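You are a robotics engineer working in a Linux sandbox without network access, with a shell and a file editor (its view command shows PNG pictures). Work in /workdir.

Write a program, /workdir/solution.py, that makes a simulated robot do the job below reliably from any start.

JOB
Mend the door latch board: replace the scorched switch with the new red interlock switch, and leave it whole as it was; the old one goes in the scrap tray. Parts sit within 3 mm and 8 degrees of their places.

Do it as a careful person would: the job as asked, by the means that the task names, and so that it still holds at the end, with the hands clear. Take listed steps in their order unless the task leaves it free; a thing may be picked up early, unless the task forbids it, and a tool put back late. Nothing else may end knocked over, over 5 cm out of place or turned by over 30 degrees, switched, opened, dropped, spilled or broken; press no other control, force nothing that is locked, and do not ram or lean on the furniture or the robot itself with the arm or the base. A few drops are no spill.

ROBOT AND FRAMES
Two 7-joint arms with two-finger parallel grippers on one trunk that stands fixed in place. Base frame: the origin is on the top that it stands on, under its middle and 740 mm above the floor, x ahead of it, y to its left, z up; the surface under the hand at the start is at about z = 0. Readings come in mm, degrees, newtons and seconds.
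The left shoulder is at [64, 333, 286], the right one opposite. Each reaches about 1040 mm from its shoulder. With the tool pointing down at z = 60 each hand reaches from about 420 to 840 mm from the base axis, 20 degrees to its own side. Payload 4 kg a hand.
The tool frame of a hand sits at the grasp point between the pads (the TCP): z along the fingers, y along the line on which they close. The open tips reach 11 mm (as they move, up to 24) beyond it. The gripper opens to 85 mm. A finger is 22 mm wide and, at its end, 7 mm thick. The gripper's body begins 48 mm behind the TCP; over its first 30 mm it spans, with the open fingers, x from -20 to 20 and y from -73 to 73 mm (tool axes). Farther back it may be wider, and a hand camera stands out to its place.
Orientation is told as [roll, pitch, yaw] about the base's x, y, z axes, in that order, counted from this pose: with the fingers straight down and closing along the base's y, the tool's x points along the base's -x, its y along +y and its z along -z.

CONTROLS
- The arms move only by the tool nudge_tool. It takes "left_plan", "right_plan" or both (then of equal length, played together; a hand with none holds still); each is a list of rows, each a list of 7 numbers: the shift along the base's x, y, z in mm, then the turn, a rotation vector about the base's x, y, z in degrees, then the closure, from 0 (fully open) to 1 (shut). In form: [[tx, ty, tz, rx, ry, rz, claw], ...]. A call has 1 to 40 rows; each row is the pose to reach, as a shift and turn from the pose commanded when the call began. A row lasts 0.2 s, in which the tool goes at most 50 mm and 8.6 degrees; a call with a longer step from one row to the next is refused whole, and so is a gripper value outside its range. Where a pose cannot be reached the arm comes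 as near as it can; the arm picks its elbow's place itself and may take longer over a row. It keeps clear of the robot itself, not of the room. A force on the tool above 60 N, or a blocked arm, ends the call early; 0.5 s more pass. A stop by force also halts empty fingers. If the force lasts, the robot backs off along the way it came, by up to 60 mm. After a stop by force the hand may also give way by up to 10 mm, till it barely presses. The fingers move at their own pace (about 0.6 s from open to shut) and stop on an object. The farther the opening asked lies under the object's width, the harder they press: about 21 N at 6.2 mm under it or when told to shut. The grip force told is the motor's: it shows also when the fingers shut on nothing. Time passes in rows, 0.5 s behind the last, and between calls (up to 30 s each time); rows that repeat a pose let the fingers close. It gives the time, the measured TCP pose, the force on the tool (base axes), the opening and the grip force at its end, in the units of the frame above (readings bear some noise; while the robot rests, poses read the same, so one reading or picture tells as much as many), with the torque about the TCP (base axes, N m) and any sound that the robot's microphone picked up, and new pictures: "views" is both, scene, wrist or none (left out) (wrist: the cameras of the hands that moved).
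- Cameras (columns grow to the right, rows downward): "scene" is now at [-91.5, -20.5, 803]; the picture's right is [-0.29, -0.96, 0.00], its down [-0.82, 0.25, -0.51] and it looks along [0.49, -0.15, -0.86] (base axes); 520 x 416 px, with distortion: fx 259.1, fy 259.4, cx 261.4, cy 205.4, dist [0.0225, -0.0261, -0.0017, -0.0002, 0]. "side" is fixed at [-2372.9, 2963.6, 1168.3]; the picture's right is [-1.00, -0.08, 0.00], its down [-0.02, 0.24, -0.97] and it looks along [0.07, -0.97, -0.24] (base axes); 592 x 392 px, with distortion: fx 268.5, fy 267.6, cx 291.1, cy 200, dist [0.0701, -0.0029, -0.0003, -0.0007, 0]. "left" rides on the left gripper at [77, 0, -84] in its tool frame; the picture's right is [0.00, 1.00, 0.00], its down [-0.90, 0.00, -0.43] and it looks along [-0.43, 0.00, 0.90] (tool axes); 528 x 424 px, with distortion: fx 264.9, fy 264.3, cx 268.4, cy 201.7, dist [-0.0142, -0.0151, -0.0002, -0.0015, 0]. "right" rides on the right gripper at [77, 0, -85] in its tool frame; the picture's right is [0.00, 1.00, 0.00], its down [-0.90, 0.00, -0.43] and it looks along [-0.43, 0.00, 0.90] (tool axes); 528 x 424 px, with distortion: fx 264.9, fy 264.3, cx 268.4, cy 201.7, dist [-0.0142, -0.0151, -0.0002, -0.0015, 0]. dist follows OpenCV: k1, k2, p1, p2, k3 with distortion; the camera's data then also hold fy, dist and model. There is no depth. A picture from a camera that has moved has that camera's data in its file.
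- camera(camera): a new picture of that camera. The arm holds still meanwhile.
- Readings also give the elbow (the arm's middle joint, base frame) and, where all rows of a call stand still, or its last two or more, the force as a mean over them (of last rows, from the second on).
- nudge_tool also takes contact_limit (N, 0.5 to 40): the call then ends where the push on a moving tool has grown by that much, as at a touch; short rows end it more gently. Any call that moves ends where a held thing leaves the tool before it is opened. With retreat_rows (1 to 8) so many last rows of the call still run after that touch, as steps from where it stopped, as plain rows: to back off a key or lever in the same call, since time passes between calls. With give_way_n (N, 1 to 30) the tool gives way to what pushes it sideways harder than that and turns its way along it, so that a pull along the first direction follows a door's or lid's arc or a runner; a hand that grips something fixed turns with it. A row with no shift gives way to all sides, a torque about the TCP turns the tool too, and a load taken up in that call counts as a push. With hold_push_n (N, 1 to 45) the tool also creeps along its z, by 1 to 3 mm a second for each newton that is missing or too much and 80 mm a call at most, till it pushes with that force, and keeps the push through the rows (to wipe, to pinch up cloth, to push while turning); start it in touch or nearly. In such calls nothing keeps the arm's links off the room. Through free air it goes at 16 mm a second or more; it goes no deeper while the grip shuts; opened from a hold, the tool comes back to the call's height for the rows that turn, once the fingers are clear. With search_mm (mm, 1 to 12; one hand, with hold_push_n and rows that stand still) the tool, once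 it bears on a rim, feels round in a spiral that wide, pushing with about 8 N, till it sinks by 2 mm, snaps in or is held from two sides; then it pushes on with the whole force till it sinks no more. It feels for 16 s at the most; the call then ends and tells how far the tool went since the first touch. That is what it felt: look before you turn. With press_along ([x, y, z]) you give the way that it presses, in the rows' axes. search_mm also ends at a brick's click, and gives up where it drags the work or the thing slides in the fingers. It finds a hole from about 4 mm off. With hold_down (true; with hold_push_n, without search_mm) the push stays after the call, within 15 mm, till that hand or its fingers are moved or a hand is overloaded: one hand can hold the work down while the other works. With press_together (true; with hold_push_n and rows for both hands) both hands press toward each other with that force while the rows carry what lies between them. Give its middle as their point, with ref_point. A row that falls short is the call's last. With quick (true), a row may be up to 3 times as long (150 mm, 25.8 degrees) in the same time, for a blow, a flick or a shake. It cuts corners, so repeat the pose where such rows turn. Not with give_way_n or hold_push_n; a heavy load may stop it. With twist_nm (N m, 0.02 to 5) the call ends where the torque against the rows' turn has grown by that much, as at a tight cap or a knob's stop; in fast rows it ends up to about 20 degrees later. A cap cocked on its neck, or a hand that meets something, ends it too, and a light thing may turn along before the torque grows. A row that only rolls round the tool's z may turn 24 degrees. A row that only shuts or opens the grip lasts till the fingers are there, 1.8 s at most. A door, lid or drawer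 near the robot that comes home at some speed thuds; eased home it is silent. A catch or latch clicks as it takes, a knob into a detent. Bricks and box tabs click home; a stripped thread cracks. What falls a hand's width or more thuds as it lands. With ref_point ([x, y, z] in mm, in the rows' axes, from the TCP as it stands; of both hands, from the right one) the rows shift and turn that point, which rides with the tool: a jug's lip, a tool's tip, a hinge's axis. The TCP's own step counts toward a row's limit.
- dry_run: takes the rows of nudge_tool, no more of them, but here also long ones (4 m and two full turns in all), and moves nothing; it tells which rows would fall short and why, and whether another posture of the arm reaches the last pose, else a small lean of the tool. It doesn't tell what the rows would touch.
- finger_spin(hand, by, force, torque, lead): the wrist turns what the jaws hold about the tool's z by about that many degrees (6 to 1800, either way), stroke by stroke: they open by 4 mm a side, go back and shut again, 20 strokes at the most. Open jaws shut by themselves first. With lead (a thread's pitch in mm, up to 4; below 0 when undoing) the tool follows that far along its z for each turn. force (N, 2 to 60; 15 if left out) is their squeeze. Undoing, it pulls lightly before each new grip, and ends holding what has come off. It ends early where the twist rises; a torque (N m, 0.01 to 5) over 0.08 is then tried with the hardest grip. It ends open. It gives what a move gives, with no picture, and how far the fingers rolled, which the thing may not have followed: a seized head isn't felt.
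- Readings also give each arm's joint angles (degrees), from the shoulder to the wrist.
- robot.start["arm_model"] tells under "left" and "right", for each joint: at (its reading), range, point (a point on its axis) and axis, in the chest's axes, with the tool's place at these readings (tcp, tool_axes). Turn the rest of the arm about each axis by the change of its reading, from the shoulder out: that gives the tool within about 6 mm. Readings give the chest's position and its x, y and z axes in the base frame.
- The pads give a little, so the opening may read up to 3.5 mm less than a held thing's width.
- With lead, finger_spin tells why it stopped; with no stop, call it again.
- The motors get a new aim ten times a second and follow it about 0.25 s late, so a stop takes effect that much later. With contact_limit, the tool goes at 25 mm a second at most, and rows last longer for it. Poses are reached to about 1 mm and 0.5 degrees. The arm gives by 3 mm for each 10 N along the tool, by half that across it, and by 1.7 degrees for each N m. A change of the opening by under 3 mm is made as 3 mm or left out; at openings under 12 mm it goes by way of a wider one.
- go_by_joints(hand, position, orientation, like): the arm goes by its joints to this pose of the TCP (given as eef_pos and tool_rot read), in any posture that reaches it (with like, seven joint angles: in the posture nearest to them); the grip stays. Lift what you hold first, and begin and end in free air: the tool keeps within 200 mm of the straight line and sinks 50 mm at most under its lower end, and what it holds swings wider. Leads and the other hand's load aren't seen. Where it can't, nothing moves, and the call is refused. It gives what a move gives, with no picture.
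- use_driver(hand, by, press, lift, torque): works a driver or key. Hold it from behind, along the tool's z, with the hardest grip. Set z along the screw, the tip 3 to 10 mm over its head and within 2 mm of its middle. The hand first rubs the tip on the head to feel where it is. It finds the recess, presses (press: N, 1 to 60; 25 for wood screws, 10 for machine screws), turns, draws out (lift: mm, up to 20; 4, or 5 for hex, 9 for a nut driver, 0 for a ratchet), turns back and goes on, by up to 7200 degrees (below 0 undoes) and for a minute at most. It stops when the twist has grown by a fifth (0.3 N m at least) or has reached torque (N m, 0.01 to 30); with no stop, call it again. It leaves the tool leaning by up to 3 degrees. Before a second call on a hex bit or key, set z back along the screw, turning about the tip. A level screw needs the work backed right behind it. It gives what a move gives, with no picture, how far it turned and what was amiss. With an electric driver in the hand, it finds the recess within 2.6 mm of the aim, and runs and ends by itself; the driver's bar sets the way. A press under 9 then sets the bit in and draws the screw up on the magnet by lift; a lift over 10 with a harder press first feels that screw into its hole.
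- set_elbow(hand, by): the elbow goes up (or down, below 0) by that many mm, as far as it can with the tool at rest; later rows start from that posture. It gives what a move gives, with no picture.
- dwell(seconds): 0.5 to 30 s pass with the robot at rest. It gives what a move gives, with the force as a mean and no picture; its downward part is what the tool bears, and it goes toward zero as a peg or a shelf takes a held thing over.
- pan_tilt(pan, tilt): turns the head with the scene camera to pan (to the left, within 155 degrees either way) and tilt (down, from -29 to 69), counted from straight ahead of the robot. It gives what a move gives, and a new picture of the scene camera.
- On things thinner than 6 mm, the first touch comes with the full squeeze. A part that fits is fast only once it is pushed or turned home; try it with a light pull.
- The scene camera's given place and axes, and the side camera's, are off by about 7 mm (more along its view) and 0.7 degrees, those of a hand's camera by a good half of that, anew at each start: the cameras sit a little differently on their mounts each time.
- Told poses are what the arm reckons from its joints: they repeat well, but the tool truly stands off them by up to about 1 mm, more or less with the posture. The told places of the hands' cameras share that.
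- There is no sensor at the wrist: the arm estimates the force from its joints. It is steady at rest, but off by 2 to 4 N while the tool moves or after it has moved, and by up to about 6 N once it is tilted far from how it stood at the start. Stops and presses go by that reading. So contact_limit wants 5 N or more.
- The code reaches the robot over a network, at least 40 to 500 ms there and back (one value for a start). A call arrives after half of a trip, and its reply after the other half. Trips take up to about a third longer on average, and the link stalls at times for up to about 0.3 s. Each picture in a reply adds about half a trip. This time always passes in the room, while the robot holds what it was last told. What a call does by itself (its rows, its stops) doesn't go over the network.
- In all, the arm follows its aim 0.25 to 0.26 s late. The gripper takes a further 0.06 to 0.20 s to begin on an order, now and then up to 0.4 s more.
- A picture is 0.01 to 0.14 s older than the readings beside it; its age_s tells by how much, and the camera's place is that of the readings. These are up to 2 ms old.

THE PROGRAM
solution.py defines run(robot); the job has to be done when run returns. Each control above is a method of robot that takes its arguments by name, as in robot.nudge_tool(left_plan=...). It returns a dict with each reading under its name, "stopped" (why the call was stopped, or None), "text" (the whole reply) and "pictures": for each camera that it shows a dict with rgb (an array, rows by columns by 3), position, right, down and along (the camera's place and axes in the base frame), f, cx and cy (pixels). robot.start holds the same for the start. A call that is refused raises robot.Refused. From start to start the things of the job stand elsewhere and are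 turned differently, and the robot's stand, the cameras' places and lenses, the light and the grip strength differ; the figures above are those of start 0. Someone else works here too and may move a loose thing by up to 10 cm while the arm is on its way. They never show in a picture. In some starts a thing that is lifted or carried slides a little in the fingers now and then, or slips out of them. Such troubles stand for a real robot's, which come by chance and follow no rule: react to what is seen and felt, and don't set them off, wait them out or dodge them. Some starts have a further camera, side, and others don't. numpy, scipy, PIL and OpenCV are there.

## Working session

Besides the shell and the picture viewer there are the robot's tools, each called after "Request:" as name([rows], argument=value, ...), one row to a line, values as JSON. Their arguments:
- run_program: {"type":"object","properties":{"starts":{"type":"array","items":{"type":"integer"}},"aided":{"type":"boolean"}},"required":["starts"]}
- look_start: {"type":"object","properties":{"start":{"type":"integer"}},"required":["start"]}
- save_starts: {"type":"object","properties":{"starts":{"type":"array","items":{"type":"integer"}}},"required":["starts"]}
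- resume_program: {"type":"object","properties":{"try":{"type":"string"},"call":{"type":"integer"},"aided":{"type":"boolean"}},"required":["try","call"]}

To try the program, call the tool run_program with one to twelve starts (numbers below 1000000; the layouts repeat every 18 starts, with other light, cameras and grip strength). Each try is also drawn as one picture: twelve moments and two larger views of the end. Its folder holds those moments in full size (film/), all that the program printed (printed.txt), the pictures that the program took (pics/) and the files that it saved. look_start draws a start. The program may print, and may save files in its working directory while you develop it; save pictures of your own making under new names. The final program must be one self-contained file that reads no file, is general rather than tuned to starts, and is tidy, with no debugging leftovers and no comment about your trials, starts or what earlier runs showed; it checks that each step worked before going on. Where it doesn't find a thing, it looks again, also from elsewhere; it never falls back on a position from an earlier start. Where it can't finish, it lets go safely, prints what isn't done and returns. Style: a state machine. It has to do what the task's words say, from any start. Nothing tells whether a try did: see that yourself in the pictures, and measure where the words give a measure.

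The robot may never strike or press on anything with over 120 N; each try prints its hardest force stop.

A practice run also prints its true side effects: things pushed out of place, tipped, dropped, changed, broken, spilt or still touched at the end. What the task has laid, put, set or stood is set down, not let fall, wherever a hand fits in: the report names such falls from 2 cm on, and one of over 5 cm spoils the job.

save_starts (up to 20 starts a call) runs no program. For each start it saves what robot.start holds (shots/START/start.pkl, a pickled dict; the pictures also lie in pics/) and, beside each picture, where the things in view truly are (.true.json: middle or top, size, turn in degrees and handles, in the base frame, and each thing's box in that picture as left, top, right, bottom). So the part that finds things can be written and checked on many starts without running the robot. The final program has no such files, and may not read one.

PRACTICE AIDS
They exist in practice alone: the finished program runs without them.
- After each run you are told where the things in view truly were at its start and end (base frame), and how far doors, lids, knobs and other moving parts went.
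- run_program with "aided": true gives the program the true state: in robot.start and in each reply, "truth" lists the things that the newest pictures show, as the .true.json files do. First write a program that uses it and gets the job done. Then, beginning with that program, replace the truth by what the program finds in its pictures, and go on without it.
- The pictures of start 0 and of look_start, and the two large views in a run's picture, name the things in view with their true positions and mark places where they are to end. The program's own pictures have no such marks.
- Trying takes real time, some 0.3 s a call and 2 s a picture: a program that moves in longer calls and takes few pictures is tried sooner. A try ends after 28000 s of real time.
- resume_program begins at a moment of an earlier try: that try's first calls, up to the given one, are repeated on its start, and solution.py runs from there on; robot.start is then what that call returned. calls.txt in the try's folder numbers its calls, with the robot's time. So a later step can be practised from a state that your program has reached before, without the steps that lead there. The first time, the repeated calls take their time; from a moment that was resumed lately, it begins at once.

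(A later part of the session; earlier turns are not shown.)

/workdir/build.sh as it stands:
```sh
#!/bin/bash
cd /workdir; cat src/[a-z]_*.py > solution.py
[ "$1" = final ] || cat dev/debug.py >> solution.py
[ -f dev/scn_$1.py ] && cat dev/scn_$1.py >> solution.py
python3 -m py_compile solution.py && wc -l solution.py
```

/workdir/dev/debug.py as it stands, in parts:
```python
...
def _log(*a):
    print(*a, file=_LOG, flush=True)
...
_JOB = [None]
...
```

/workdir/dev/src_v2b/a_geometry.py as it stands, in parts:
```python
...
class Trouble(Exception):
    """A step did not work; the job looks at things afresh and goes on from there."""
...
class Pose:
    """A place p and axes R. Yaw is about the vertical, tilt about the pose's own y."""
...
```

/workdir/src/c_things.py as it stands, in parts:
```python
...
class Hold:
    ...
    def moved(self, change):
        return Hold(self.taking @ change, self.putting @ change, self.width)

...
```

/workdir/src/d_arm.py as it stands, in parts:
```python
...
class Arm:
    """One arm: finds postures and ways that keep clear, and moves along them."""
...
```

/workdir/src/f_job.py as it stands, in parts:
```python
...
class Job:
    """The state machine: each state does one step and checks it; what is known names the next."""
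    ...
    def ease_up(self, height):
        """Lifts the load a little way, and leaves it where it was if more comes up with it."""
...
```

Request:
run_program(starts=[123,97,98,80,107,114], aided=true)

```text
start 123: the program ran to its end; ended at 411 s after 199 calls; force stops 0; side effects: none; picture: runs/067_start123/film.png
truly, at the start (base frame, mm): latch board middle [227.0, -3.0, 24.0], turned -83.0 degrees; grey monitor switch middle [227.0, 36.0, 24.0], turned -83.0 degrees; red interlock switch middle [201.0, 232.0, 5.0], turned -25.0 degrees; blue sensing switch middle [236.0, -43.0, 24.0], turned -83.0 degrees; keeper bar middle [227.0, -3.0, 34.0], turned -83.0 degrees; retainer cap middle [220.0, 65.0, 47.0], turned -83.0 degrees; retainer cap middle [235.0, -70.0, 47.0], turned -83.0 degrees; scorched switch middle [232.0, -3.0, 24.0], turned -83.0 degrees; scrap top [237.0, -185.0, 4.0], turned -90.0 degrees; leaflet middle [486.0, -3.0, 133.0], turned -89.0 degrees; scrap tray middle [237.0, -185.0, 12.0], turned -90.0 degrees
truly, at the end (base frame, mm): latch board middle [227.0, -3.0, 24.0], turned -83.0 degrees; grey monitor switch middle [227.0, 36.0, 24.0], turned -83.0 degrees; red interlock switch middle [232.0, -4.0, 24.0], turned -83.0 degrees; blue sensing switch middle [236.0, -43.0, 24.0], turned -83.0 degrees; keeper bar middle [227.0, -3.0, 34.0], turned -84.0 degrees; retainer cap middle [219.0, 65.0, 47.0], turned -83.0 degrees; retainer cap middle [235.0, -70.0, 47.0], turned -84.0 degrees; scorched switch middle [239.0, -188.0, 9.0], turned -90.0 degrees; scrap top [237.0, -185.0, 4.0], turned -90.0 degrees; scrap tray middle [237.0, -185.0, 12.0], turned -90.0 degrees; leaflet middle [486.0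, -3.0, 133.0], turned -89.0 degrees
FIT_SWITCH: the hand is not over the red interlock switch
The latch board is mended.

start 97: the program ran to its end; ended at 368 s after 193 calls; force stops 0; side effects: none; picture: runs/067_start97/film.png
truly, at the start (base frame, mm): latch board middle [365.0, -272.0, 24.0], turned -56.0 degrees; grey monitor switch middle [347.0, -237.0, 24.0], turned -56.0 degrees; red interlock switch middle [180.0, -230.0, 5.0], turned -8.0 degrees; blue sensing switch middle [392.0, -303.0, 24.0], turned -56.0 degrees; keeper bar middle [365.0, -272.0, 34.0], turned -56.0 degrees; retainer cap middle [327.0, -216.0, 47.0], turned -56.0 degrees; retainer cap middle [404.0, -328.0, 47.0], turned -56.0 degrees; scorched switch middle [369.0, -270.0, 24.0], turned -56.0 degrees; scrap top [511.0, -387.0, 4.0], turned -45.0 degrees; leaflet middle [481.0, -50.0, 133.0], turned -57.0 degrees; scrap tray middle [511.0, -387.0, 12.0], turned -45.0 degrees
truly, at the end (base frame, mm): latch board middle [365.0, -272.0, 24.0], turned -56.0 degrees; grey monitor switch middle [347.0, -237.0, 24.0], turned -56.0 degrees; red interlock switch middle [369.0, -271.0, 24.0], turned -56.0 degrees; blue sensing switch middle [392.0, -303.0, 24.0], turned -56.0 degrees; keeper bar middle [365.0, -271.0, 34.0], turned -56.0 degrees; retainer cap middle [327.0, -216.0, 47.0], turned -58.0 degrees; retainer cap middle [403.0, -328.0, 47.0], turned -56.0 degrees; scorched switch middle [516.0, -383.0, 9.0], turned -44.0 degrees; scrap top [511.0, -387.0, 4.0], turned -45.0 degrees; leaflet middle [481.0, -50.0, 133.0], turned -57.0 degrees; scrap tray middle [511.0, -387.0, 12.0], turned -45.0 degrees
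The latch board is mended.

start 98: the program ran to its end; ended at 375 s after 185 calls; force stops 0; side effects: none; picture: runs/067_start98/film.png
truly, at the start (base frame, mm): latch board middle [230.0, -22.0, 24.0], turned -76.0 degrees; red interlock switch middle [256.0, 206.0, 5.0], turned 81.0 degrees; blue sensing switch middle [243.0, -62.0, 24.0], turned -76.0 degrees; keeper bar middle [230.0, -22.0, 34.0], turned -76.0 degrees; retainer cap middle [246.0, -89.0, 47.0], turned -76.0 degrees; scorched switch middle [234.0, -23.0, 24.0], turned -76.0 degrees; leaflet middle [523.0, 63.0, 133.0], turned -86.0 degrees; scrap tray middle [287.0, -235.0, 12.0], turned -90.0 degrees
truly, at the end (base frame, mm): latch board middle [230.0, -22.0, 24.0], turned -76.0 degrees; grey monitor switch middle [225.0, 16.0, 24.0], turned -76.0 degrees; red interlock switch middle [234.0, -23.0, 24.0], turned -76.0 degrees; blue sensing switch middle [243.0, -62.0, 24.0], turned -76.0 degrees; keeper bar middle [230.0, -23.0, 34.0], turned -76.0 degrees; retainer cap middle [214.0, 44.0, 47.0], turned -77.0 degrees; retainer cap middle [246.0, -89.0, 47.0], turned -76.0 degrees; scorched switch middle [295.0, -237.0, 9.0], turned -90.0 degrees; scrap top [287.0, -235.0, 4.0], turned -90.0 degrees; scrap tray middle [287.0, -235.0, 12.0], turned -90.0 degrees; leaflet middle [523.0, 63.0, 133.0], turned -86.0 degrees
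REMOVE_BAR: the keeper bar slipped out of the fingers
The latch board is mended.

start 80: the program ran to its end; ended at 313 s after 174 calls; force stops 0; side effects: none; picture: runs/067_start80/film.png
truly, at the start (base frame, mm): latch board middle [230.0, -22.0, 24.0], turned -76.0 degrees; grey monitor switch middle [225.0, 16.0, 24.0], turned -76.0 degrees; red interlock switch middle [256.0, 206.0, 5.0], turned 81.0 degrees; blue sensing switch middle [243.0, -62.0, 24.0], turned -76.0 degrees; keeper bar middle [230.0, -22.0, 34.0], turned -76.0 degrees; retainer cap middle [246.0, -89.0, 47.0], turned -76.0 degrees; scorched switch middle [234.0, -23.0, 24.0], turned -76.0 degrees; scrap top [287.0, -235.0, 4.0], turned -90.0 degrees; leaflet middle [523.0, 63.0, 133.0], turned -86.0 degrees; scrap tray middle [287.0, -235.0, 12.0], turned -90.0 degrees
truly, at the end (base frame, mm): latch board middle [230.0, -22.0, 24.0], turned -76.0 degrees; grey monitor switch middle [225.0, 16.0, 24.0], turned -76.0 degrees; red interlock switch middle [234.0, -23.0, 24.0], turned -77.0 degrees; blue sensing switch middle [243.0, -62.0, 24.0], turned -76.0 degrees; keeper bar middle [230.0, -23.0, 34.0], turned -76.0 degrees; retainer cap middle [214.0, 44.0, 47.0], turned -77.0 degrees; retainer cap middle [246.0, -89.0, 47.0], turned -75.0 degrees; scorched switch middle [289.0, -237.0, 9.0], turned -90.0 degrees; scrap top [287.0, -235.0, 4.0], turned -90.0 degrees; scrap tray middle [287.0, -235.0, 12.0], turned -90.0 degrees; leaflet middle [523.0, 63.0, 133.0], turned -86.0 degrees
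The latch board is mended.

start 107: the program ran to its end; ended at 350 s after 171 calls; force stops 0; side effects: none; picture: runs/067_start107/film.png
truly, at the start (base frame, mm): latch board middle [219.0, 16.0, 24.0], turned -68.0 degrees; red interlock switch middle [248.0, 183.0, 5.0], turned 78.0 degrees; blue sensing switch middle [239.0, -21.0, 24.0], turned -68.0 degrees; keeper bar middle [219.0, 16.0, 34.0], turned -68.0 degrees; retainer cap middle [194.0, 79.0, 47.0], turned -68.0 degrees; retainer cap middle [245.0, -47.0, 47.0], turned -68.0 degrees; scrap top [237.0, -185.0, 4.0], turned -90.0 degrees; leaflet middle [516.0, -16.0, 133.0], turned -84.0 degrees; scrap tray middle [237.0, -185.0, 12.0], turned -90.0 degrees
truly, at the end (base frame, mm): latch board middle [219.0, 16.0, 24.0], turned -68.0 degrees; grey monitor switch middle [209.0, 53.0, 24.0], turned -68.0 degrees; red interlock switch middle [224.0, 16.0, 24.0], turned -68.0 degrees; blue sensing switch middle [239.0, -21.0, 24.0], turned -68.0 degrees; keeper bar middle [219.0, 16.0, 34.0], turned -68.0 degrees; retainer cap middle [194.0, 79.0, 47.0], turned -69.0 degrees; retainer cap middle [245.0, -47.0, 47.0], turned -66.0 degrees; scorched switch middle [248.0, -184.0, 9.0], turned -60.0 degrees; scrap top [237.0, -185.0, 4.0], turned -90.0 degrees; scrap tray middle [237.0, -185.0, 12.0], turned -90.0 degrees; leaflet middle [516.0, -16.0, 133.0], turned -84.0 degrees
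The latch board is mended.

start 114: the program ran to its end; ended at 288 s after 169 calls; force stops 0; side effects: none; picture: runs/067_start114/film.png
truly, at the start (base frame, mm): latch board middle [207.0, 11.0, 24.0], turned -135.0 degrees; grey monitor switch middle [237.0, 36.0, 24.0], turned -135.0 degrees; red interlock switch middle [234.0, 179.0, 5.0], turned -96.0 degrees; keeper bar middle [207.0, 11.0, 34.0], turned -135.0 degrees; retainer cap middle [255.0, 59.0, 47.0], turned -135.0 degrees; retainer cap middle [159.0, -36.0, 47.0], turned -135.0 degrees; scrap top [237.0, -185.0, 4.0], turned -90.0 degrees; leaflet middle [472.0, 10.0, 133.0], turned -75.0 degrees; scrap tray middle [237.0, -185.0, 12.0], turned -90.0 degrees
truly, at the end (base frame, mm): latch board middle [207.0, 11.0, 24.0], turned -135.0 degrees; grey monitor switch middle [237.0, 36.0, 24.0], turned -135.0 degrees; red interlock switch middle [209.0, 8.0, 24.0], turned -135.0 degrees; blue sensing switch middle [181.0, -21.0, 24.0], turned -135.0 degrees; keeper bar middle [207.0, 11.0, 34.0], turned -135.0 degrees; retainer cap middle [255.0, 59.0, 47.0], turned -134.0 degrees; retainer cap middle [159.0, -36.0, 47.0], turned -136.0 degrees; scrap tray middle [237.0, -185.0, 12.0], turned -90.0 degrees; leaflet middle [472.0, 10.0, 133.0], turned -75.0 degrees
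The latch board is mended.
```

```bash
cd /workdir && grep -h "mount" runs/067_*/log.txt | cut -c1-200; echo; grep -B14 -A6 "!! the hand is not over" runs/067_start123/log.txt | cut -c1-220; echo; for s in 123 97 98 80 107 114; do echo "-- $s"; awk '/^==/{st=$2} st~/^fit/ && /fit (CAP|SWITCH|BAR)|search_mm|heard/ {print st, $0}' runs/067_start$s/log.txt | cut -c1-210; done
```

```text
    fit BOARD [216.31  14.24   0.  ] y-67.8 t-0.0 d=[-1.19 -2.64  0.  ] dy=2.24 sup=0.91 mount [ 1.57  1.01 -0.36] [-0.19 -0.28 -0.16]
    fit BOARD [203.63  14.84   0.  ] y-135.1 t-0.0 d=[-1.28  1.8   0.  ] dy=-0.09 sup=0.90 mount [ 1.16  2.68 -1.81] [-0.03  0.3  -0.39]
    fit BOARD [222.54  -2.96   0.  ] y-83.4 t-0.0 d=[-1.93  0.19  0.  ] dy=1.59 sup=0.93 mount [ 1.32 -3.11  0.17] [ 0.14 -0.04  0.31]
    fit BOARD [222.58  -3.71   0.  ] y-83.3 t-0.0 d=[-1.54 -2.01  0.  ] dy=1.74 sup=0.99 mount [ 0.36 -0.3  -1.88] [ 0.05  0.08 -0.04]
    fit BOARD [225.29 -23.83   0.  ] y-76.8 t-0.0 d=[-1.19 -2.    0.  ] dy=-1.79 sup=0.94 mount [ 2.36 -2.12 -5.12] [-0.35  0.11  0.35]
    fit BOARD [ 361.8  -274.75    0.  ] y-55.9 t-0.0 d=[-3.11  0.5   0.  ] dy=-0.92 sup=0.92 mount [-1.22 -0.66 -4.21] [ 0.19 -0.15  0.01]
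    fit BOARD [ 360.97 -274.73    0.  ] y-55.9 t-0.0 d=[ 0.4  -3.11  0.  ] dy=-0.92 sup=0.99 mount [ 0.46  2.54 -6.15] [ 0.14 -0.12  0.33]
    fit BOARD [225.21 -23.48   0.  ] y-76.4 t-0.0 d=[-1.96 -0.96  0.  ] dy=-1.38 sup=0.93 mount [ 0.4  -0.15  6.6 ] [-0.18 -0.17 -0.11]

    spot ['BOARD'] 0.67 [222.61  -0.2    0.  ] y100.0 t-0.0
    spot ['BOARD'] 0.71 [225.61  -3.2    0.  ] y95.0 t-0.0
    fit BOARD [222.58  -3.71   0.  ] y-83.3 t-0.0 d=[-1.54 -2.01  0.  ] dy=1.74 sup=0.99 mount [ 0.36 -0.3  -1.88] [ 0.05  0.08 -0.04]
  #100 nudge r n=19 d=[  4.5 215.9 -30. ]  -> [192.9 237.8 100. ] [   0.3   -0.2 -109.8] F=[1.9 1.6 0.2] o=85.1 el=566  
  #101 nudge r n=4 d=[0. 0. 0.]  -> [192.7 238.1 100.4] [   0.2   -0.2 -109.7] F=[0.3 2.5 1.2] o=25.5 el=565  
  look v029 right [192.7 238.1 100.4] y-109.7 t-0.2
    fit SWITCH [189.44 231.71   0.  ] y-25.6 t-0.0 d=[-1.28 -1.39  0.  ] dy=-5.56 sup=0.30
    spot ['SWITCH'] 0.99 [196.73 227.1    0.  ] y150.0 t-0.0
    fit SWITCH [197.87 227.55   0.  ] y-25.8 t-0.0 d=[1.14 0.45 0.  ] dy=4.19 sup=0.90
  #103 nudge r n=2 d=[  7.4  -5.8 -53.9]  -> [200.  232.1  46.8] [   0.1    0.2 -116. ] F=[ 3.5  1.2 -0.3] o=25.5 el=546  
  look v030 right [200.  232.1  46.8] y-116.0 t0.2
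    fit SWITCH [197.87 227.55   0.  ] y-25.8 t-0.0 d=[0. 0. 0.] dy=0.00 sup=0.00
    spot ['SWITCH'] 0.97 [169.37 169.05   0.  ] y160.0 t-0.0
    fit SWITCH [170.13 169.88   0.  ] y-20.6 t-0.0 d=[0.77 0.83 0.  ] dy=-0.62 sup=0.77
!! the hand is not over the red interlock switch
== recover t=246.4 cpu=94
  #105 nudge r n=4 d=[0. 0. 0.]  -> [199.7 231.9  46.7] [   0.1    0.2 -115.9] F=[ 2.7  1.7 -0.2] o=29.7 el=546  
  #106 nudge r n=6 d=[ 0.   0.  53.5]  -> [200.2 232.3  99.9] [   0.1    0.2 -115.9] F=[ 2.7  1.  -0.3] o=29.7 el=569  
== fit_switch t=250.2 cpu=94
  #107 nudge r n=2 d=[-28.1 -57.5   0. ]  -> [171.8 174.7 100.1] [  -0.2    0.1 -110.6] F=[ 2.8  0.4 -0.2] o=29.7 el=606  
  #108 nudge r n=4 d=[0. 0. 0.]  -> [172.1 174.9 100.1] [  -0.2    0.1 -110.7] F=[ 3.   0.6 -0.1] o=25.5 el=605  

-- 123
fit_switch     fit SWITCH [189.44 231.71   0.  ] y-25.6 t-0.0 d=[-1.28 -1.39  0.  ] dy=-5.56 sup=0.30
fit_switch     fit SWITCH [197.87 227.55   0.  ] y-25.8 t-0.0 d=[1.14 0.45 0.  ] dy=4.19 sup=0.90
fit_switch     fit SWITCH [197.87 227.55   0.  ] y-25.8 t-0.0 d=[0. 0. 0.] dy=0.00 sup=0.00
fit_switch     fit SWITCH [170.13 169.88   0.  ] y-20.6 t-0.0 d=[0.77 0.83 0.  ] dy=-0.62 sup=0.77
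fit_switch     fit SWITCH [166.02 166.91   0.  ] y-23.6 t-0.0 d=[-4.12 -2.98  0.  ] dy=-2.97 sup=0.14
fit_switch     fit SWITCH [155.78 140.2    0.  ] y-12.2 t-0.0 d=[0.65 1.81 0.  ] dy=-2.17 sup=0.84
fit_switch     fit SWITCH [155.72 140.19   0.  ] y-12.6 t-0.0 d=[-0.06 -0.01  0.  ] dy=-0.46 sup=0.73
fit_switch     fit SWITCH [155.79 140.45   0.  ] y-13.1 t-0.0 d=[0.07 0.25 0.  ] dy=-0.43 sup=0.80
fit_switch     fit SWITCH [226.2   -3.03  74.31] y-83.0 t0.1 d=[-0.44 -0.11  0.  ] dy=0.00 sup=0.84
fit_switch     fit SWITCH [226.51  -3.24  29.71] y-83.4 t-0.2 d=[-0.3  -0.11  0.  ] dy=0.00 sup=0.78
fit_switch     fit SWITCH [227.02  -3.56  19.  ] y-83.0 t-0.0 d=[ 0.01 -0.27  0.  ] dy=0.17 sup=0.86
fit_bar     fit BAR [ 285.99 -323.76    0.  ] y0.4 t-0.0 d=[-0.13 -0.38  0.  ] dy=-0.04 sup=0.82
fit_bar     fit BAR [ 285.99 -323.54    0.  ] y0.6 t-0.0 d=[-0.    0.22  0.  ] dy=0.17 sup=0.80
fit_bar     fit BAR [227.53  -5.73  72.9 ] y-83.1 t-1.3 d=[ 0.11 -2.51  0.  ] dy=-0.09 sup=0.77
fit_bar     fit BAR [226.61  -3.92  51.77] y-83.7 t-0.5 d=[-0.2 -0.2  0. ] dy=-0.02 sup=0.72
fit_bar     fit BAR [227.54  -3.37  29.3 ] y-83.5 t-0.0 d=[0.07 0.13 0.  ] dy=-0.22 sup=0.80
fit_cap     fit CAP [205.63 150.33   0.  ] y-60.0 t-0.0 d=[-0.28 -0.71  0.  ] dy=0.00 sup=0.92
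fit_cap     fit CAP [205.73 149.91   0.  ] y-60.0 t-0.0 d=[ 0.1  -0.42  0.  ] dy=0.00 sup=0.99
fit_cap     fit CAP [219.74  63.65  71.9 ] y-83.3 t0.2 d=[0.09 0.24 0.  ] dy=0.00 sup=0.97
fit_cap     fit CAP [220.24  63.58  51.7 ] y-83.2 t0.2 d=[ 0.34 -0.94  0.  ] dy=0.00 sup=0.62
fit_cap   #161 nudge r n=17 d=[ 0.  0. -8.] {'contact_limit': 24.0} -> [219.2  65.4  67. ] [ -0.2  -0.1 126.9] F=[-2.  -4.2 15.6] o=17.6 el=631  ['heard: snap']
fit_cap     fit CAP [219.64  64.48  40.  ] y-83.3 t-0.0 d=[0.33 0.01 0.  ] dy=0.00 sup=0.84
fit_cap     fit CAP [ 134.17 -150.13    0.  ] y-90.0 t-0.0 d=[-1.14 -0.11  0.  ] dy=0.00 sup=0.87
fit_cap     fit CAP [ 134.29 -150.64    0.  ] y-90.0 t-0.0 d=[ 0.12 -0.51  0.  ] dy=0.00 sup=0.90
fit_cap     fit CAP [235.51 -70.16  72.6 ] y-83.6 t0.1 d=[ 0.05 -0.01  0.  ] dy=0.00 sup=0.87
fit_cap     fit CAP [235.32 -70.84  52.  ] y-83.1 t-0.2 d=[ 0.23 -0.32  0.  ] dy=0.00 sup=0.79
fit_cap   #186 nudge l n=17 d=[ 0.  0. -8.] {'contact_limit': 24.0} -> [234.2 -69.7  67.2] [  0.2   0.  156.8] F=[-5.1  5.  15.5] o=17.6 el=624  ['heard: snap']
fit_cap     fit CAP [235.38 -70.41  40.  ] y-83.1 t-0.0 d=[ 0.32 -0.03  0.  ] dy=0.00 sup=0.91
-- 97
fit_switch     fit SWITCH [ 178.42 -233.94    0.  ] y-9.0 t-0.0 d=[-1.99 -1.44  0.  ] dy=-9.03 sup=0.77
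fit_switch     fit SWITCH [ 178.07 -234.58    0.  ] y-9.3 t-0.0 d=[-0.36 -0.64  0.  ] dy=-0.26 sup=0.72
fit_switch     fit SWITCH [ 364.58 -271.67   73.09] y-56.1 t0.2 d=[0.19 0.54 0.  ] dy=0.00 sup=1.00
fit_switch     fit SWITCH [ 364.54 -272.77   30.09] y-56.0 t-0.4 d=[-0.8   0.04  0.  ] dy=0.00 sup=0.99
fit_switch     fit SWITCH [ 365.96 -272.36   19.  ] y-56.2 t-0.0 d=[0.61 0.36 0.  ] dy=-0.35 sup=0.95
fit_bar     fit BAR [185.5  -93.08  -0.  ] y-120.4 t-0.0 d=[-0.24 -0.3   0.  ] dy=-0.02 sup=0.85
fit_bar     fit BAR [185.48 -92.61  -0.  ] y-120.5 t-0.0 d=[-0.02  0.47  0.  ] dy=-0.06 sup=0.87
fit_bar     fit BAR [ 363.84 -272.19   72.6 ] y-56.1 t-0.3 d=[-1.   -0.12  0.  ] dy=-0.09 sup=0.86
fit_bar     fit BAR [ 365.04 -272.99   51.51] y-56.2 t-0.6 d=[0.19 0.03 0.  ] dy=0.13 sup=0.85
fit_bar   #137 nudge l n=2 d=[0. 0. 0.] {'hold_push_n': 9.0, 'search_mm': 4.0} -> [ 365.1 -271.4   55.7] [  0.1   0.5 124. ] F=[ 0.6 -0.1  0.2] o=16.0 el=474 stopped in row 2 (left hand): it sank and bears agai
fit_bar     fit BAR [ 364.72 -271.26   29.3 ] y-56.0 t-0.0 d=[-0.58  0.83  0.  ] dy=0.02 sup=0.70
fit_cap     fit CAP [ 246.45 -173.27   -0.  ] y-60.0 t-0.0 d=[-1.42  0.27  0.  ] dy=0.00 sup=0.83
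fit_cap     fit CAP [ 246.42 -173.32   -0.  ] y-60.0 t-0.0 d=[-0.03 -0.05  0.  ] dy=0.00 sup=0.93
fit_cap     fit CAP [ 326.67 -216.03   72.6 ] y-56.2 t0.2 d=[-0.38 -0.45  0.  ] dy=0.00 sup=0.84
fit_cap     fit CAP [ 327.2 -216.8   52.1] y-56.2 t0.1 d=[ 0.55 -0.53  0.  ] dy=0.00 sup=0.79
fit_cap   #155 nudge l n=17 d=[ 0.  0. -8.] {'contact_limit': 24.0} -> [ 326.5 -215.7   66.1] [  0.1   0.  153.7] F=[-2.4  4.2 11.9] o=17.5 el=537  ['heard: snap']
fit_cap     fit CAP [ 326.79 -216.12   40.  ] y-56.1 t-0.0 d=[ 0.09 -0.04  0.  ] dy=0.00 sup=0.87
fit_cap     fit CAP [ 302.44 -368.04   -0.  ] y-60.0 t-0.0 d=[-0.2  -0.68  0.  ] dy=0.00 sup=0.92
fit_cap     fit CAP [ 301.97 -368.25   -0.  ] y-60.0 t-0.0 d=[-0.47 -0.21  0.  ] dy=0.00 sup=0.89
fit_cap     fit CAP [ 402.37 -329.57   69.43] y-56.2 t-0.4 d=[ 0.07 -0.09  0.  ] dy=0.00 sup=0.80
fit_cap     fit CAP [ 404.7  -328.94   51.43] y-56.2 t-0.3 d=[ 0.1  -0.42  0.  ] dy=0.00 sup=0.84
fit_cap   #175 nudge l n=17 d=[ 0.  0. -8.] {'contact_limit': 24.0} -> [ 398.3 -325.9   68.6] [  0.   12.4 153.8] F=[-3.6  4.5 10.8] o=17.5 el=458  ['heard: snap']
fit_cap     fit CAP [ 403.91 -328.43   40.  ] y-56.1 t-0.0 d=[-0.11  0.63  0.  ] dy=0.00 sup=0.61
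-- 98
fit_switch     fit SWITCH [258.84 204.37   0.  ] y80.0 t-0.0 d=[ 3.16 -4.86  0.  ] dy=0.04 sup=0.81
fit_switch     fit SWITCH [258.94 204.55   0.  ] y79.8 t-0.0 d=[0.1  0.18 0.  ] dy=-0.21 sup=0.82
fit_switch     fit SWITCH [229.88 -22.45  71.9 ] y-76.2 t-0.0 d=[-0.24  0.05  0.  ] dy=0.00 sup=0.91
fit_switch     fit SWITCH [229.81 -22.55  30.3 ] y-76.3 t-0.0 d=[0.63 0.2  0.  ] dy=0.00 sup=1.00
fit_switch   #115 nudge l n=2 d=[0. 0. 0.] {'hold_push_n': 9.0, 'search_mm': 4.0} -> [229.4 -22.1  46.7] [ -0.2 -12.2  13.4] F=[ 1.1 -1.1  1.8] o=16.0 el=631 stopped in row 2 (left hand): it sank and bears agai
fit_switch     fit SWITCH [230.68 -22.09  19.  ] y-76.2 t-0.0 d=[1.44 0.33 0.  ] dy=-0.05 sup=0.82
fit_bar     fit BAR [ 109.46 -142.      0.  ] y-90.0 t0.0 d=[0.34 0.19 0.  ] dy=0.09 sup=0.83
fit_bar     fit BAR [ 109.02 -142.43    0.  ] y-90.1 t0.0 d=[-0.45 -0.43  0.  ] dy=-0.10 sup=0.73
fit_bar     fit BAR [228.82 -21.99  74.5 ] y-75.7 t0.2 d=[-0.53 -0.17  0.  ] dy=0.15 sup=0.87
fit_bar     fit BAR [229.61 -22.26  51.9 ] y-76.3 t-0.1 d=[-0.33  0.37  0.  ] dy=-0.04 sup=0.86
fit_bar     fit BAR [229.74 -22.91  29.3 ] y-76.2 t-0.0 d=[ 0.09 -0.11  0.  ] dy=0.15 sup=0.74
fit_cap     fit CAP [272.06 119.2    0.  ] y-90.0 t-0.0 d=[-0.57 -0.18  0.  ] dy=0.00 sup=0.83
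fit_cap     fit CAP [272.46 119.09   0.  ] y-90.0 t-0.0 d=[ 0.4  -0.11  0.  ] dy=0.00 sup=0.95
fit_cap     fit CAP [212.8   42.68  72.9 ] y-76.5 t0.1 d=[-0.64  0.05  0.  ] dy=0.00 sup=0.97
fit_cap     fit CAP [213.42  43.63  51.6 ] y-76.5 t0.1 d=[-0.32  0.02  0.  ] dy=0.00 sup=0.61
fit_cap   #151 nudge l n=17 d=[ 0.  0. -8.] {'contact_limit': 24.0} -> [214.   43.9  66.2] [  0.1   0.1 133.5] F=[-3.8  4.8 20.4] o=17.6 el=659  ['heard: snap']
fit_cap     fit CAP [214.11  43.88  40.  ] y-76.4 t-0.0 d=[0.17 0.02 0.  ] dy=0.00 sup=0.77
fit_cap     fit CAP [ 185.54 -168.25    0.  ] y-90.0 t-0.0 d=[-0.77 -0.49  0.  ] dy=0.00 sup=0.88
fit_cap     fit CAP [ 185.33 -168.43    0.  ] y-90.0 t-0.0 d=[-0.21 -0.19  0.  ] dy=0.00 sup=0.95
fit_cap     fit CAP [245.26 -88.59  72.6 ] y-76.7 t0.1 d=[-0.88 -0.37  0.  ] dy=0.00 sup=0.81
fit_cap     fit CAP [246.11 -88.87  52.1 ] y-76.2 t0.1 d=[ 0.4  -0.37  0.  ] dy=0.00 sup=0.72
fit_cap   #171 nudge l n=17 d=[ 0.  0. -8.] {'contact_limit': 24.0} -> [245.2 -88.1  65.7] [  0.   -0.2 163.7] F=[-4.2  6.6 17.1] o=17.6 el=609  ['heard: snap']
fit_cap     fit CAP [245.99 -88.51  40.  ] y-76.3 t-0.0 d=[0.28 0.35 0.  ] dy=0.00 sup=0.93
-- 80
fit_switch     fit SWITCH [258.06 194.94   0.  ] y80.9 t-0.0 d=[-2.92 -1.49  0.  ] dy=-9.14 sup=0.32
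fit_switch     fit SWITCH [259.46 204.33   0.  ] y78.6 t-0.0 d=[1.48 0.4  0.  ] dy=-1.41 sup=0.88
fit_switch     fit SWITCH [259.48 204.12   0.  ] y79.5 t-0.0 d=[ 0.01 -0.21  0.  ] dy=0.90 sup=0.85
fit_switch     fit SWITCH [259.69 204.58   0.  ] y79.7 t-0.0 d=[0.21 0.47 0.  ] dy=0.19 sup=0.93
fit_switch     fit SWITCH [228.57 -22.84  71.6 ] y-76.7 t-0.1 d=[-0.77 -0.15  0.  ] dy=0.00 sup=0.97
fit_switch     fit SWITCH [228.58 -22.78  29.9 ] y-76.6 t-0.1 d=[-0.14 -0.12  0.  ] dy=0.00 sup=0.83
fit_switch     fit SWITCH [230.44 -22.68  19.  ] y-76.6 t-0.0 d=[1.09 0.06 0.  ] dy=0.15 sup=0.91
fit_bar     fit BAR [ 109.76 -142.42    0.  ] y-89.9 t-0.0 d=[0.15 0.14 0.  ] dy=0.04 sup=0.99
fit_bar     fit BAR [ 109.91 -142.7     0.  ] y-90.1 t-0.0 d=[ 0.14 -0.28  0.  ] dy=-0.13 sup=0.94
fit_bar     fit BAR [229.48 -21.75  74.  ] y-77.2 t0.1 d=[0.59 0.93 0.  ] dy=-0.18 sup=0.95
fit_bar     fit BAR [229.59 -23.29  51.29] y-76.8 t0.2 d=[-0.42 -0.46  0.  ] dy=0.02 sup=0.92
fit_bar     fit BAR [230.26 -22.86  29.3 ] y-76.8 t-0.0 d=[0.44 0.1  0.  ] dy=-0.05 sup=0.75
fit_cap     fit CAP [274.94 120.52   0.  ] y-90.0 t-0.0 d=[-0.75  0.5   0.  ] dy=0.00 sup=0.91
fit_cap     fit CAP [275.35 119.92   0.  ] y-90.0 t-0.0 d=[ 0.41 -0.6   0.  ] dy=0.00 sup=0.94
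fit_cap     fit CAP [213.91  43.58  72.  ] y-76.7 t-0.1 d=[-0.51  0.76  0.  ] dy=0.00 sup=1.00
fit_cap     fit CAP [214.12  42.68  52.3 ] y-76.8 t-0.1 d=[ 0.68 -0.6   0.  ] dy=0.00 sup=0.73
fit_cap   #142 nudge l n=17 d=[ 0.  0. -8.] {'contact_limit': 24.0} -> [213.5  43.4  66.7] [  0.3   0.1 133.4] F=[-1.   3.4 18.8] o=17.7 el=661  ['heard: snap']
fit_cap     fit CAP [214.07  43.34  40.  ] y-76.8 t-0.0 d=[ 0.08 -0.11  0.  ] dy=0.00 sup=0.72
fit_cap     fit CAP [ 185.83 -168.04    0.  ] y-90.0 t-0.0 d=[-0.97  0.28  0.  ] dy=0.00 sup=0.97
fit_cap     fit CAP [ 186.14 -168.12    0.  ] y-90.0 t-0.0 d=[ 0.31 -0.08  0.  ] dy=0.00 sup=0.97
fit_cap     fit CAP [245.51 -88.36  73.5 ] y-76.7 t-0.1 d=[0.89 0.56 0.  ] dy=0.00 sup=0.56
fit_cap     fit CAP [245.2  -88.67  51.6 ] y-76.8 t-0.0 d=[-0.63  0.04  0.  ] dy=0.00 sup=0.61
fit_cap   #162 nudge l n=17 d=[ 0.  0. -8.] {'contact_limit': 24.0} -> [245.7 -88.7  66.7] [  0.2  -0.2 163.1] F=[-1.6  4.1 15.5] o=17.7 el=615  ['heard: snap']
fit_cap     fit CAP [246.57 -88.88  40.  ] y-76.7 t-0.0 d=[0.7 0.1 0. ] dy=0.00 sup=0.94
-- 107
fit_switch     fit SWITCH [253.23 181.21   0.  ] y76.0 t-0.0 d=[2.73 0.07 0.  ] dy=-13.99 sup=0.85
fit_switch     fit SWITCH [253.35 181.13   0.  ] y78.0 t-0.0 d=[ 0.12 -0.08  0.  ] dy=2.00 sup=0.77
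fit_switch     fit SWITCH [253.67 181.09   0.  ] y78.0 t-0.0 d=[ 0.32 -0.04  0.  ] dy=0.01 sup=0.79
fit_switch     fit SWITCH [221.19  15.11  73.7 ] y-67.8 t-0.0 d=[0.72 0.34 0.  ] dy=0.00 sup=0.82
fit_switch     fit SWITCH [221.28  16.07  30.  ] y-67.7 t-0.1 d=[1.07 0.42 0.  ] dy=0.00 sup=0.90
fit_switch     fit SWITCH [220.83  15.3   19.  ] y-67.3 t-0.0 d=[ 0.1  -0.52  0.  ] dy=0.12 sup=0.73
fit_bar     fit BAR [281.14 316.43  -0.  ] y-90.0 t-0.0 d=[-0.32  0.24  0.  ] dy=-0.10 sup=0.81
fit_bar     fit BAR [281.19 315.89  -0.  ] y-90.0 t-0.0 d=[ 0.05 -0.54  0.  ] dy=-0.02 sup=0.78
fit_bar     fit BAR [221.51  16.1   73.5 ] y-67.5 t-0.1 d=[0.72 0.63 0.  ] dy=0.04 sup=0.86
fit_bar     fit BAR [220.74  15.76  51.7 ] y-67.5 t-0.3 d=[-0.07 -0.54  0.  ] dy=-0.04 sup=0.87
fit_bar     fit BAR [220.82  16.33  29.3 ] y-67.5 t-0.0 d=[0.04 0.05 0.  ] dy=0.23 sup=0.78
fit_cap     fit CAP [148.83 137.26  -0.  ] y-60.0 t-0.0 d=[-1.08 -0.87  0.  ] dy=0.00 sup=0.75
fit_cap     fit CAP [149.08 137.09  -0.  ] y-60.0 t-0.0 d=[ 0.25 -0.17  0.  ] dy=0.00 sup=0.78
fit_cap     fit CAP [195.1   79.56  73.6 ] y-67.7 t0.1 d=[0.7  0.32 0.  ] dy=0.00 sup=0.42
fit_cap     fit CAP [194.89  79.33  51.4 ] y-68.1 t-0.0 d=[ 0.12 -0.16  0.  ] dy=0.00 sup=0.58
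fit_cap   #140 nudge r n=2 d=[0. 0. 0.] {'hold_push_n': 9.0, 'search_mm': 4.0} -> [193.9  78.8  65.8] [   0.1   -0.2 -128. ] F=[-0.1 -2.4  1.2] o=17.6 el=627 stopped in row 2 (right hand): it sank and bears aga
fit_cap     fit CAP [196.19  79.09  40.  ] y-67.9 t-0.0 d=[ 0.94 -0.3   0.  ] dy=0.00 sup=0.67
fit_cap     fit CAP [286.21 112.89   0.  ] y-60.0 t-0.0 d=[-0.84 -0.67  0.  ] dy=0.00 sup=0.87
fit_cap     fit CAP [286.52 113.19   0.  ] y-60.0 t-0.0 d=[0.31 0.3  0.  ] dy=0.00 sup=0.67
fit_cap     fit CAP [246.35 -46.14  72.  ] y-67.8 t-0.2 d=[0.52 0.54 0.  ] dy=0.00 sup=0.40
fit_cap     fit CAP [247.22 -47.85  52.01] y-67.8 t0.2 d=[ 0.39 -1.11  0.  ] dy=0.00 sup=0.80
fit_cap   #159 nudge r n=17 d=[ 0.  0. -8.] {'contact_limit': 24.0} -> [245.5 -47.6  66.3] [  0.2   0.2 -97.8] F=[ 1.  -7.2 18.3] o=17.6 el=658  ['heard: snap']
fit_cap     fit CAP [246.96 -47.12  40.  ] y-67.7 t-0.0 d=[ 0.26 -0.12  0.  ] dy=0.00 sup=0.81
-- 114
fit_switch     fit SWITCH [230.73 180.74   0.  ] y-97.1 t-0.0 d=[0.32 4.21 0.  ] dy=-7.14 sup=0.90
fit_switch     fit SWITCH [230.38 181.27   0.  ] y-96.3 t-0.0 d=[-0.35  0.53  0.  ] dy=0.89 sup=0.69
fit_switch     fit SWITCH [206.93  11.97  74.02] y-135.1 t0.2 d=[-0.24 -0.    0.  ] dy=0.00 sup=0.99
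fit_switch     fit SWITCH [206.38  11.28  29.7 ] y-134.9 t0.1 d=[ 0.12 -0.27  0.  ] dy=0.00 sup=1.00
fit_switch     fit SWITCH [207.37  11.22  19.  ] y-134.5 t-0.0 d=[ 0.42 -0.33  0.  ] dy=0.51 sup=0.98
fit_bar     fit BAR [105.63 171.69  -0.  ] y-149.9 t-0.0 d=[-0.04  0.03  0.  ] dy=0.08 sup=0.94
fit_bar     fit BAR [105.82 171.61  -0.  ] y-149.9 t-0.0 d=[ 0.19 -0.08  0.  ] dy=0.02 sup=0.78
fit_bar     fit BAR [206.46  11.49  73.7 ] y-134.7 t-0.2 d=[-0.1 -0.2  0. ] dy=0.16 sup=0.85
fit_bar     fit BAR [207.05  11.81  52.4 ] y-135.3 t0.3 d=[0.07 0.32 0.  ] dy=0.04 sup=0.89
fit_bar     fit BAR [206.61  11.31  29.3 ] y-135.3 t-0.0 d=[-0.24 -0.3   0.  ] dy=-0.17 sup=0.70
fit_cap     fit CAP [172.51 118.14  -0.  ] y-150.0 t-0.0 d=[-1.24 -0.57  0.  ] dy=0.00 sup=0.93
fit_cap     fit CAP [172.62 118.69  -0.  ] y-150.0 t-0.0 d=[0.11 0.56 0.  ] dy=0.00 sup=0.67
fit_cap     fit CAP [255.17  58.83  73.  ] y-134.9 t0.1 d=[-0.01 -0.62  0.  ] dy=0.00 sup=0.84
fit_cap     fit CAP [255.18  59.75  51.3 ] y-135.0 t0.1 d=[-0.11  0.47  0.  ] dy=0.00 sup=0.74
fit_cap   #137 nudge r n=17 d=[ 0.  0. -8.] {'contact_limit': 24.0} -> [255.8  58.7  65.9] [  0.1   0.  -75. ] F=[-3.6 -7.2 15.8] o=17.5 el=627  ['heard: snap']
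fit_cap     fit CAP [254.55  60.25  40.  ] y-135.0 t-0.0 d=[-0.71  0.38  0.  ] dy=0.00 sup=0.70
fit_cap     fit CAP [279.07 -55.56  -0.  ] y-120.0 t-0.0 d=[0.1  0.05 0.  ] dy=0.00 sup=0.83
fit_cap     fit CAP [279.22 -55.46  -0.  ] y-120.0 t-0.0 d=[0.15 0.1  0.  ] dy=0.00 sup=0.66
fit_cap     fit CAP [158.99 -35.93  72.8 ] y-134.8 t0.1 d=[0.02 0.18 0.  ] dy=0.00 sup=0.84
fit_cap     fit CAP [158.53 -35.92  51.6 ] y-134.7 t-0.0 d=[-0.04  0.05  0.  ] dy=0.00 sup=0.75
fit_cap   #157 nudge r n=17 d=[ 0.  0. -8.] {'contact_limit': 24.0} -> [158.8 -36.5  66.8] [   0.     0.1 -105.2] F=[-1.3 -5.1 19.9] o=17.5 el=664  ['heard: snap']
fit_cap     fit CAP [158.58 -36.12  40.  ] y-135.1 t-0.0 d=[0.26 0.23 0.  ] dy=0.00 sup=0.80
```

```bash
cd /workdir && ls dev/scn_* && cat dev/scn_drop.py && cat > dev/scn_slide.py <<'EOF'

# scenario: the program believes every part to sit 4 mm higher in the fingers than it does;
# and the first cap that snaps on is taken for a misfit once
_take = Job.take
def _take2(s, part, targets, *a, **k):
    _take(s, part, targets, *a, **k)
    import inspect as _i
    if _i.stack()[1].function == "fit":
        s.arm.hold = s.arm.hold.moved(Pose([0, 0, 4.0])); _log("  SCN slide 4 mm")
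Job.take = _take2
_ONCE = [True]
_pd = Arm.push_down
def _pd2(s, depth):
    r = _pd(s, depth)
    if s.heard_snap and _ONCE[0] and s.load:
        _ONCE[0] = False; _log("  SCN false misfit")
        _JOB[0].ease_up(6.0)
        raise Trouble("scenario: did not go on")
    return r
Arm.push_down = _pd2
EOF
./build.sh slide
```

```text
dev/scn_drag.py
dev/scn_drop.py
dev/scn_edge.py
dev/scn_gallery.py
dev/scn_upset.py


# ---- practice scenario: the load is let fall at random moments of the real job
_rows = Arm.run_rows
_DROPS = [3]; _RNG = [None]
def _dropping(arm, poses, **options):
    if _RNG[0] is None: _RNG[0] = np.random.default_rng(int(abs(arm.pose.p[0]) * 1000 + abs(arm.pose.p[1]) * 77))
    rng = _RNG[0]
    if arm.load and not options and _DROPS[0] and arm.opening < 40 and len(poses) > 1 and poses[0] is not poses[1] and rng.random() < 0.11:
        _DROPS[0] -= 1
        k = rng.integers(len(poses))
        _rows(arm, poses[:k + 1])
        part = arm.load; arm.load = None
        _log("   DROP", part.name, _ps(arm.pose))
        arm.claw = 1 - (arm.opening + 8) / FULL_OPENING
        rest = poses[k + 1:k + 4] if rng.random() < .7 else []
        _rows(arm, [arm.aim] * 2 + rest + [(rest or [arm.aim])[-1]] * 2)
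        arm.load = part; arm.claw = 1.0
        return _rows(arm, [arm.aim] * 4)
    return _rows(arm, poses, **options)
Arm.run_rows = _dropping
1979 solution.py
```

Request:
run_program(starts=[123,3,8,13], aided=true)

```text
start 123: the program ran to its end; ended at 451 s after 215 calls; force stops 0; side effects: none; picture: runs/068_start123/film.png
truly, at the start (base frame, mm): latch board middle [227.0, -3.0, 24.0], turned -83.0 degrees; grey monitor switch middle [227.0, 36.0, 24.0], turned -83.0 degrees; red interlock switch middle [201.0, 232.0, 5.0], turned -25.0 degrees; blue sensing switch middle [236.0, -43.0, 24.0], turned -83.0 degrees; keeper bar middle [227.0, -3.0, 34.0], turned -83.0 degrees; retainer cap middle [220.0, 65.0, 47.0], turned -83.0 degrees; retainer cap middle [235.0, -70.0, 47.0], turned -83.0 degrees; scorched switch middle [232.0, -3.0, 24.0], turned -83.0 degrees; scrap top [237.0, -185.0, 4.0], turned -90.0 degrees; leaflet middle [486.0, -3.0, 133.0], turned -89.0 degrees; scrap tray middle [237.0, -185.0, 12.0], turned -90.0 degrees
truly, at the end (base frame, mm): latch board middle [227.0, -2.0, 24.0], turned -83.0 degrees; grey monitor switch middle [226.0, 37.0, 24.0], turned -83.0 degrees; red interlock switch middle [231.0, -3.0, 24.0], turned -83.0 degrees; blue sensing switch middle [236.0, -43.0, 24.0], turned -83.0 degrees; keeper bar middle [227.0, -2.0, 34.0], turned -83.0 degrees; retainer cap middle [219.0, 65.0, 47.0], turned -84.0 degrees; retainer cap middle [235.0, -70.0, 47.0], turned -81.0 degrees; scorched switch middle [240.0, -189.0, 9.0], turned -90.0 degrees; scrap top [237.0, -185.0, 4.0], turned -90.0 degrees; scrap tray middle [237.0, -185.0, 12.0], turned -90.0 degrees; leaflet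 middle [486.0, -3.0, 133.0], turned -89.0 degrees
FIT_CAP: the retainer cap does not come free
The latch board is mended.

start 3: the program ran to its end; ended at 462 s after 256 calls; force stops 0; side effects: none; picture: runs/068_start3/film.png
truly, at the start (base frame, mm): latch board middle [301.0, -131.0, 24.0], turned -41.0 degrees; grey monitor switch middle [274.0, -103.0, 24.0], turned -41.0 degrees; blue sensing switch middle [335.0, -155.0, 24.0], turned -41.0 degrees; keeper bar middle [301.0, -131.0, 34.0], turned -41.0 degrees; retainer cap middle [352.0, -176.0, 47.0], turned -41.0 degrees; scorched switch middle [305.0, -129.0, 24.0], turned -41.0 degrees; scrap top [440.0, -317.0, 4.0], turned -45.0 degrees; leaflet middle [490.0, -5.0, 133.0], turned -53.0 degrees; scrap tray middle [440.0, -317.0, 12.0], turned -45.0 degrees
truly, at the end (base frame, mm): latch board middle [301.0, -130.0, 24.0], turned -41.0 degrees; grey monitor switch middle [275.0, -101.0, 24.0], turned -41.0 degrees; red interlock switch middle [305.0, -128.0, 24.0], turned -41.0 degrees; blue sensing switch middle [335.0, -154.0, 24.0], turned -41.0 degrees; keeper bar middle [302.0, -130.0, 34.0], turned -41.0 degrees; retainer cap middle [250.0, -85.0, 47.0], turned -39.0 degrees; retainer cap middle [352.0, -175.0, 47.0], turned -41.0 degrees; scorched switch middle [440.0, -312.0, 9.0], turned 15.0 degrees; scrap top [440.0, -317.0, 4.0], turned -45.0 degrees; leaflet middle [490.0, -5.0, 133.0], turned -53.0 degrees; scrap tray middle [440.0, -317.0, 12.0], turned -45.0 degrees
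FIT_SWITCH: the red interlock switch slipped out of the fingers
FIT_SWITCH: the hand is not over the red interlock switch
FIT_SWITCH: the red interlock switch is not where it was
FIT_CAP: the retainer cap does not come free
The latch board is mended.

start 8: the program ran to its end; ended at 428 s after 198 calls; force stops 0; side effects: none; picture: runs/068_start8/film.png
truly, at the start (base frame, mm): latch board middle [230.0, -23.0, 24.0], turned -76.0 degrees; grey monitor switch middle [225.0, 16.0, 24.0], turned -76.0 degrees; red interlock switch middle [256.0, 206.0, 5.0], turned 81.0 degrees; blue sensing switch middle [243.0, -62.0, 24.0], turned -76.0 degrees; keeper bar middle [230.0, -23.0, 34.0], turned -76.0 degrees; retainer cap middle [214.0, 44.0, 47.0], turned -76.0 degrees; retainer cap middle [246.0, -89.0, 47.0], turned -76.0 degrees; scorched switch middle [234.0, -23.0, 24.0], turned -76.0 degrees; scrap top [287.0, -235.0, 4.0], turned -90.0 degrees; leaflet middle [523.0, 63.0, 133.0], turned -86.0 degrees; scrap tray middle [287.0, -235.0, 12.0], turned -90.0 degrees
truly, at the end (base frame, mm): latch board middle [230.0, -22.0, 24.0], turned -77.0 degrees; grey monitor switch middle [225.0, 17.0, 24.0], turned -76.0 degrees; red interlock switch middle [234.0, -22.0, 24.0], turned -76.0 degrees; blue sensing switch middle [243.0, -61.0, 24.0], turned -77.0 degrees; keeper bar middle [230.0, -22.0, 34.0], turned -77.0 degrees; retainer cap middle [214.0, 44.0, 47.0], turned -75.0 degrees; retainer cap middle [245.0, -88.0, 47.0], turned -77.0 degrees; scorched switch middle [290.0, -237.0, 9.0], turned -90.0 degrees; scrap top [287.0, -235.0, 4.0], turned -90.0 degrees; scrap tray middle [287.0, -235.0, 12.0], turned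 -90.0 degrees; leaflet middle [523.0, 63.0, 133.0], turned -86.0 degrees
FIT_CAP: the retainer cap does not come free
The latch board is mended.

start 13: the program ran to its end; ended at 416 s after 205 calls; force stops 0; side effects: none; picture: runs/068_start13/film.png
truly, at the start (base frame, mm): latch board middle [28.0, 164.0, 24.0], turned -49.0 degrees; red interlock switch middle [187.0, 351.0, 5.0], turned -26.0 degrees; keeper bar middle [28.0, 164.0, 34.0], turned -49.0 degrees; retainer cap middle [-17.0, 215.0, 47.0], turned -49.0 degrees; retainer cap middle [72.0, 112.0, 47.0], turned -49.0 degrees; scrap top [238.0, 36.0, 4.0], turned -23.0 degrees; leaflet middle [487.0, 220.0, 133.0], turned -97.0 degrees; scrap tray middle [238.0, 36.0, 12.0], turned -23.0 degrees
truly, at the end (base frame, mm): latch board middle [28.0, 164.0, 24.0], turned -49.0 degrees; grey monitor switch middle [6.0, 196.0, 24.0], turned -49.0 degrees; red interlock switch middle [32.0, 165.0, 24.0], turned -49.0 degrees; blue sensing switch middle [58.0, 135.0, 24.0], turned -49.0 degrees; keeper bar middle [27.0, 164.0, 34.0], turned -49.0 degrees; retainer cap middle [-17.0, 215.0, 47.0], turned -32.0 degrees; retainer cap middle [72.0, 112.0, 47.0], turned -49.0 degrees; scorched switch middle [244.0, 38.0, 9.0], turned -54.0 degrees; scrap top [238.0, 36.0, 4.0], turned -23.0 degrees; scrap tray middle [238.0, 36.0, 12.0], turned -23.0 degrees
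FIT_CAP: the hand is not over the retainer cap
FIT_CAP: the retainer cap does not come free
The latch board is mended.
```

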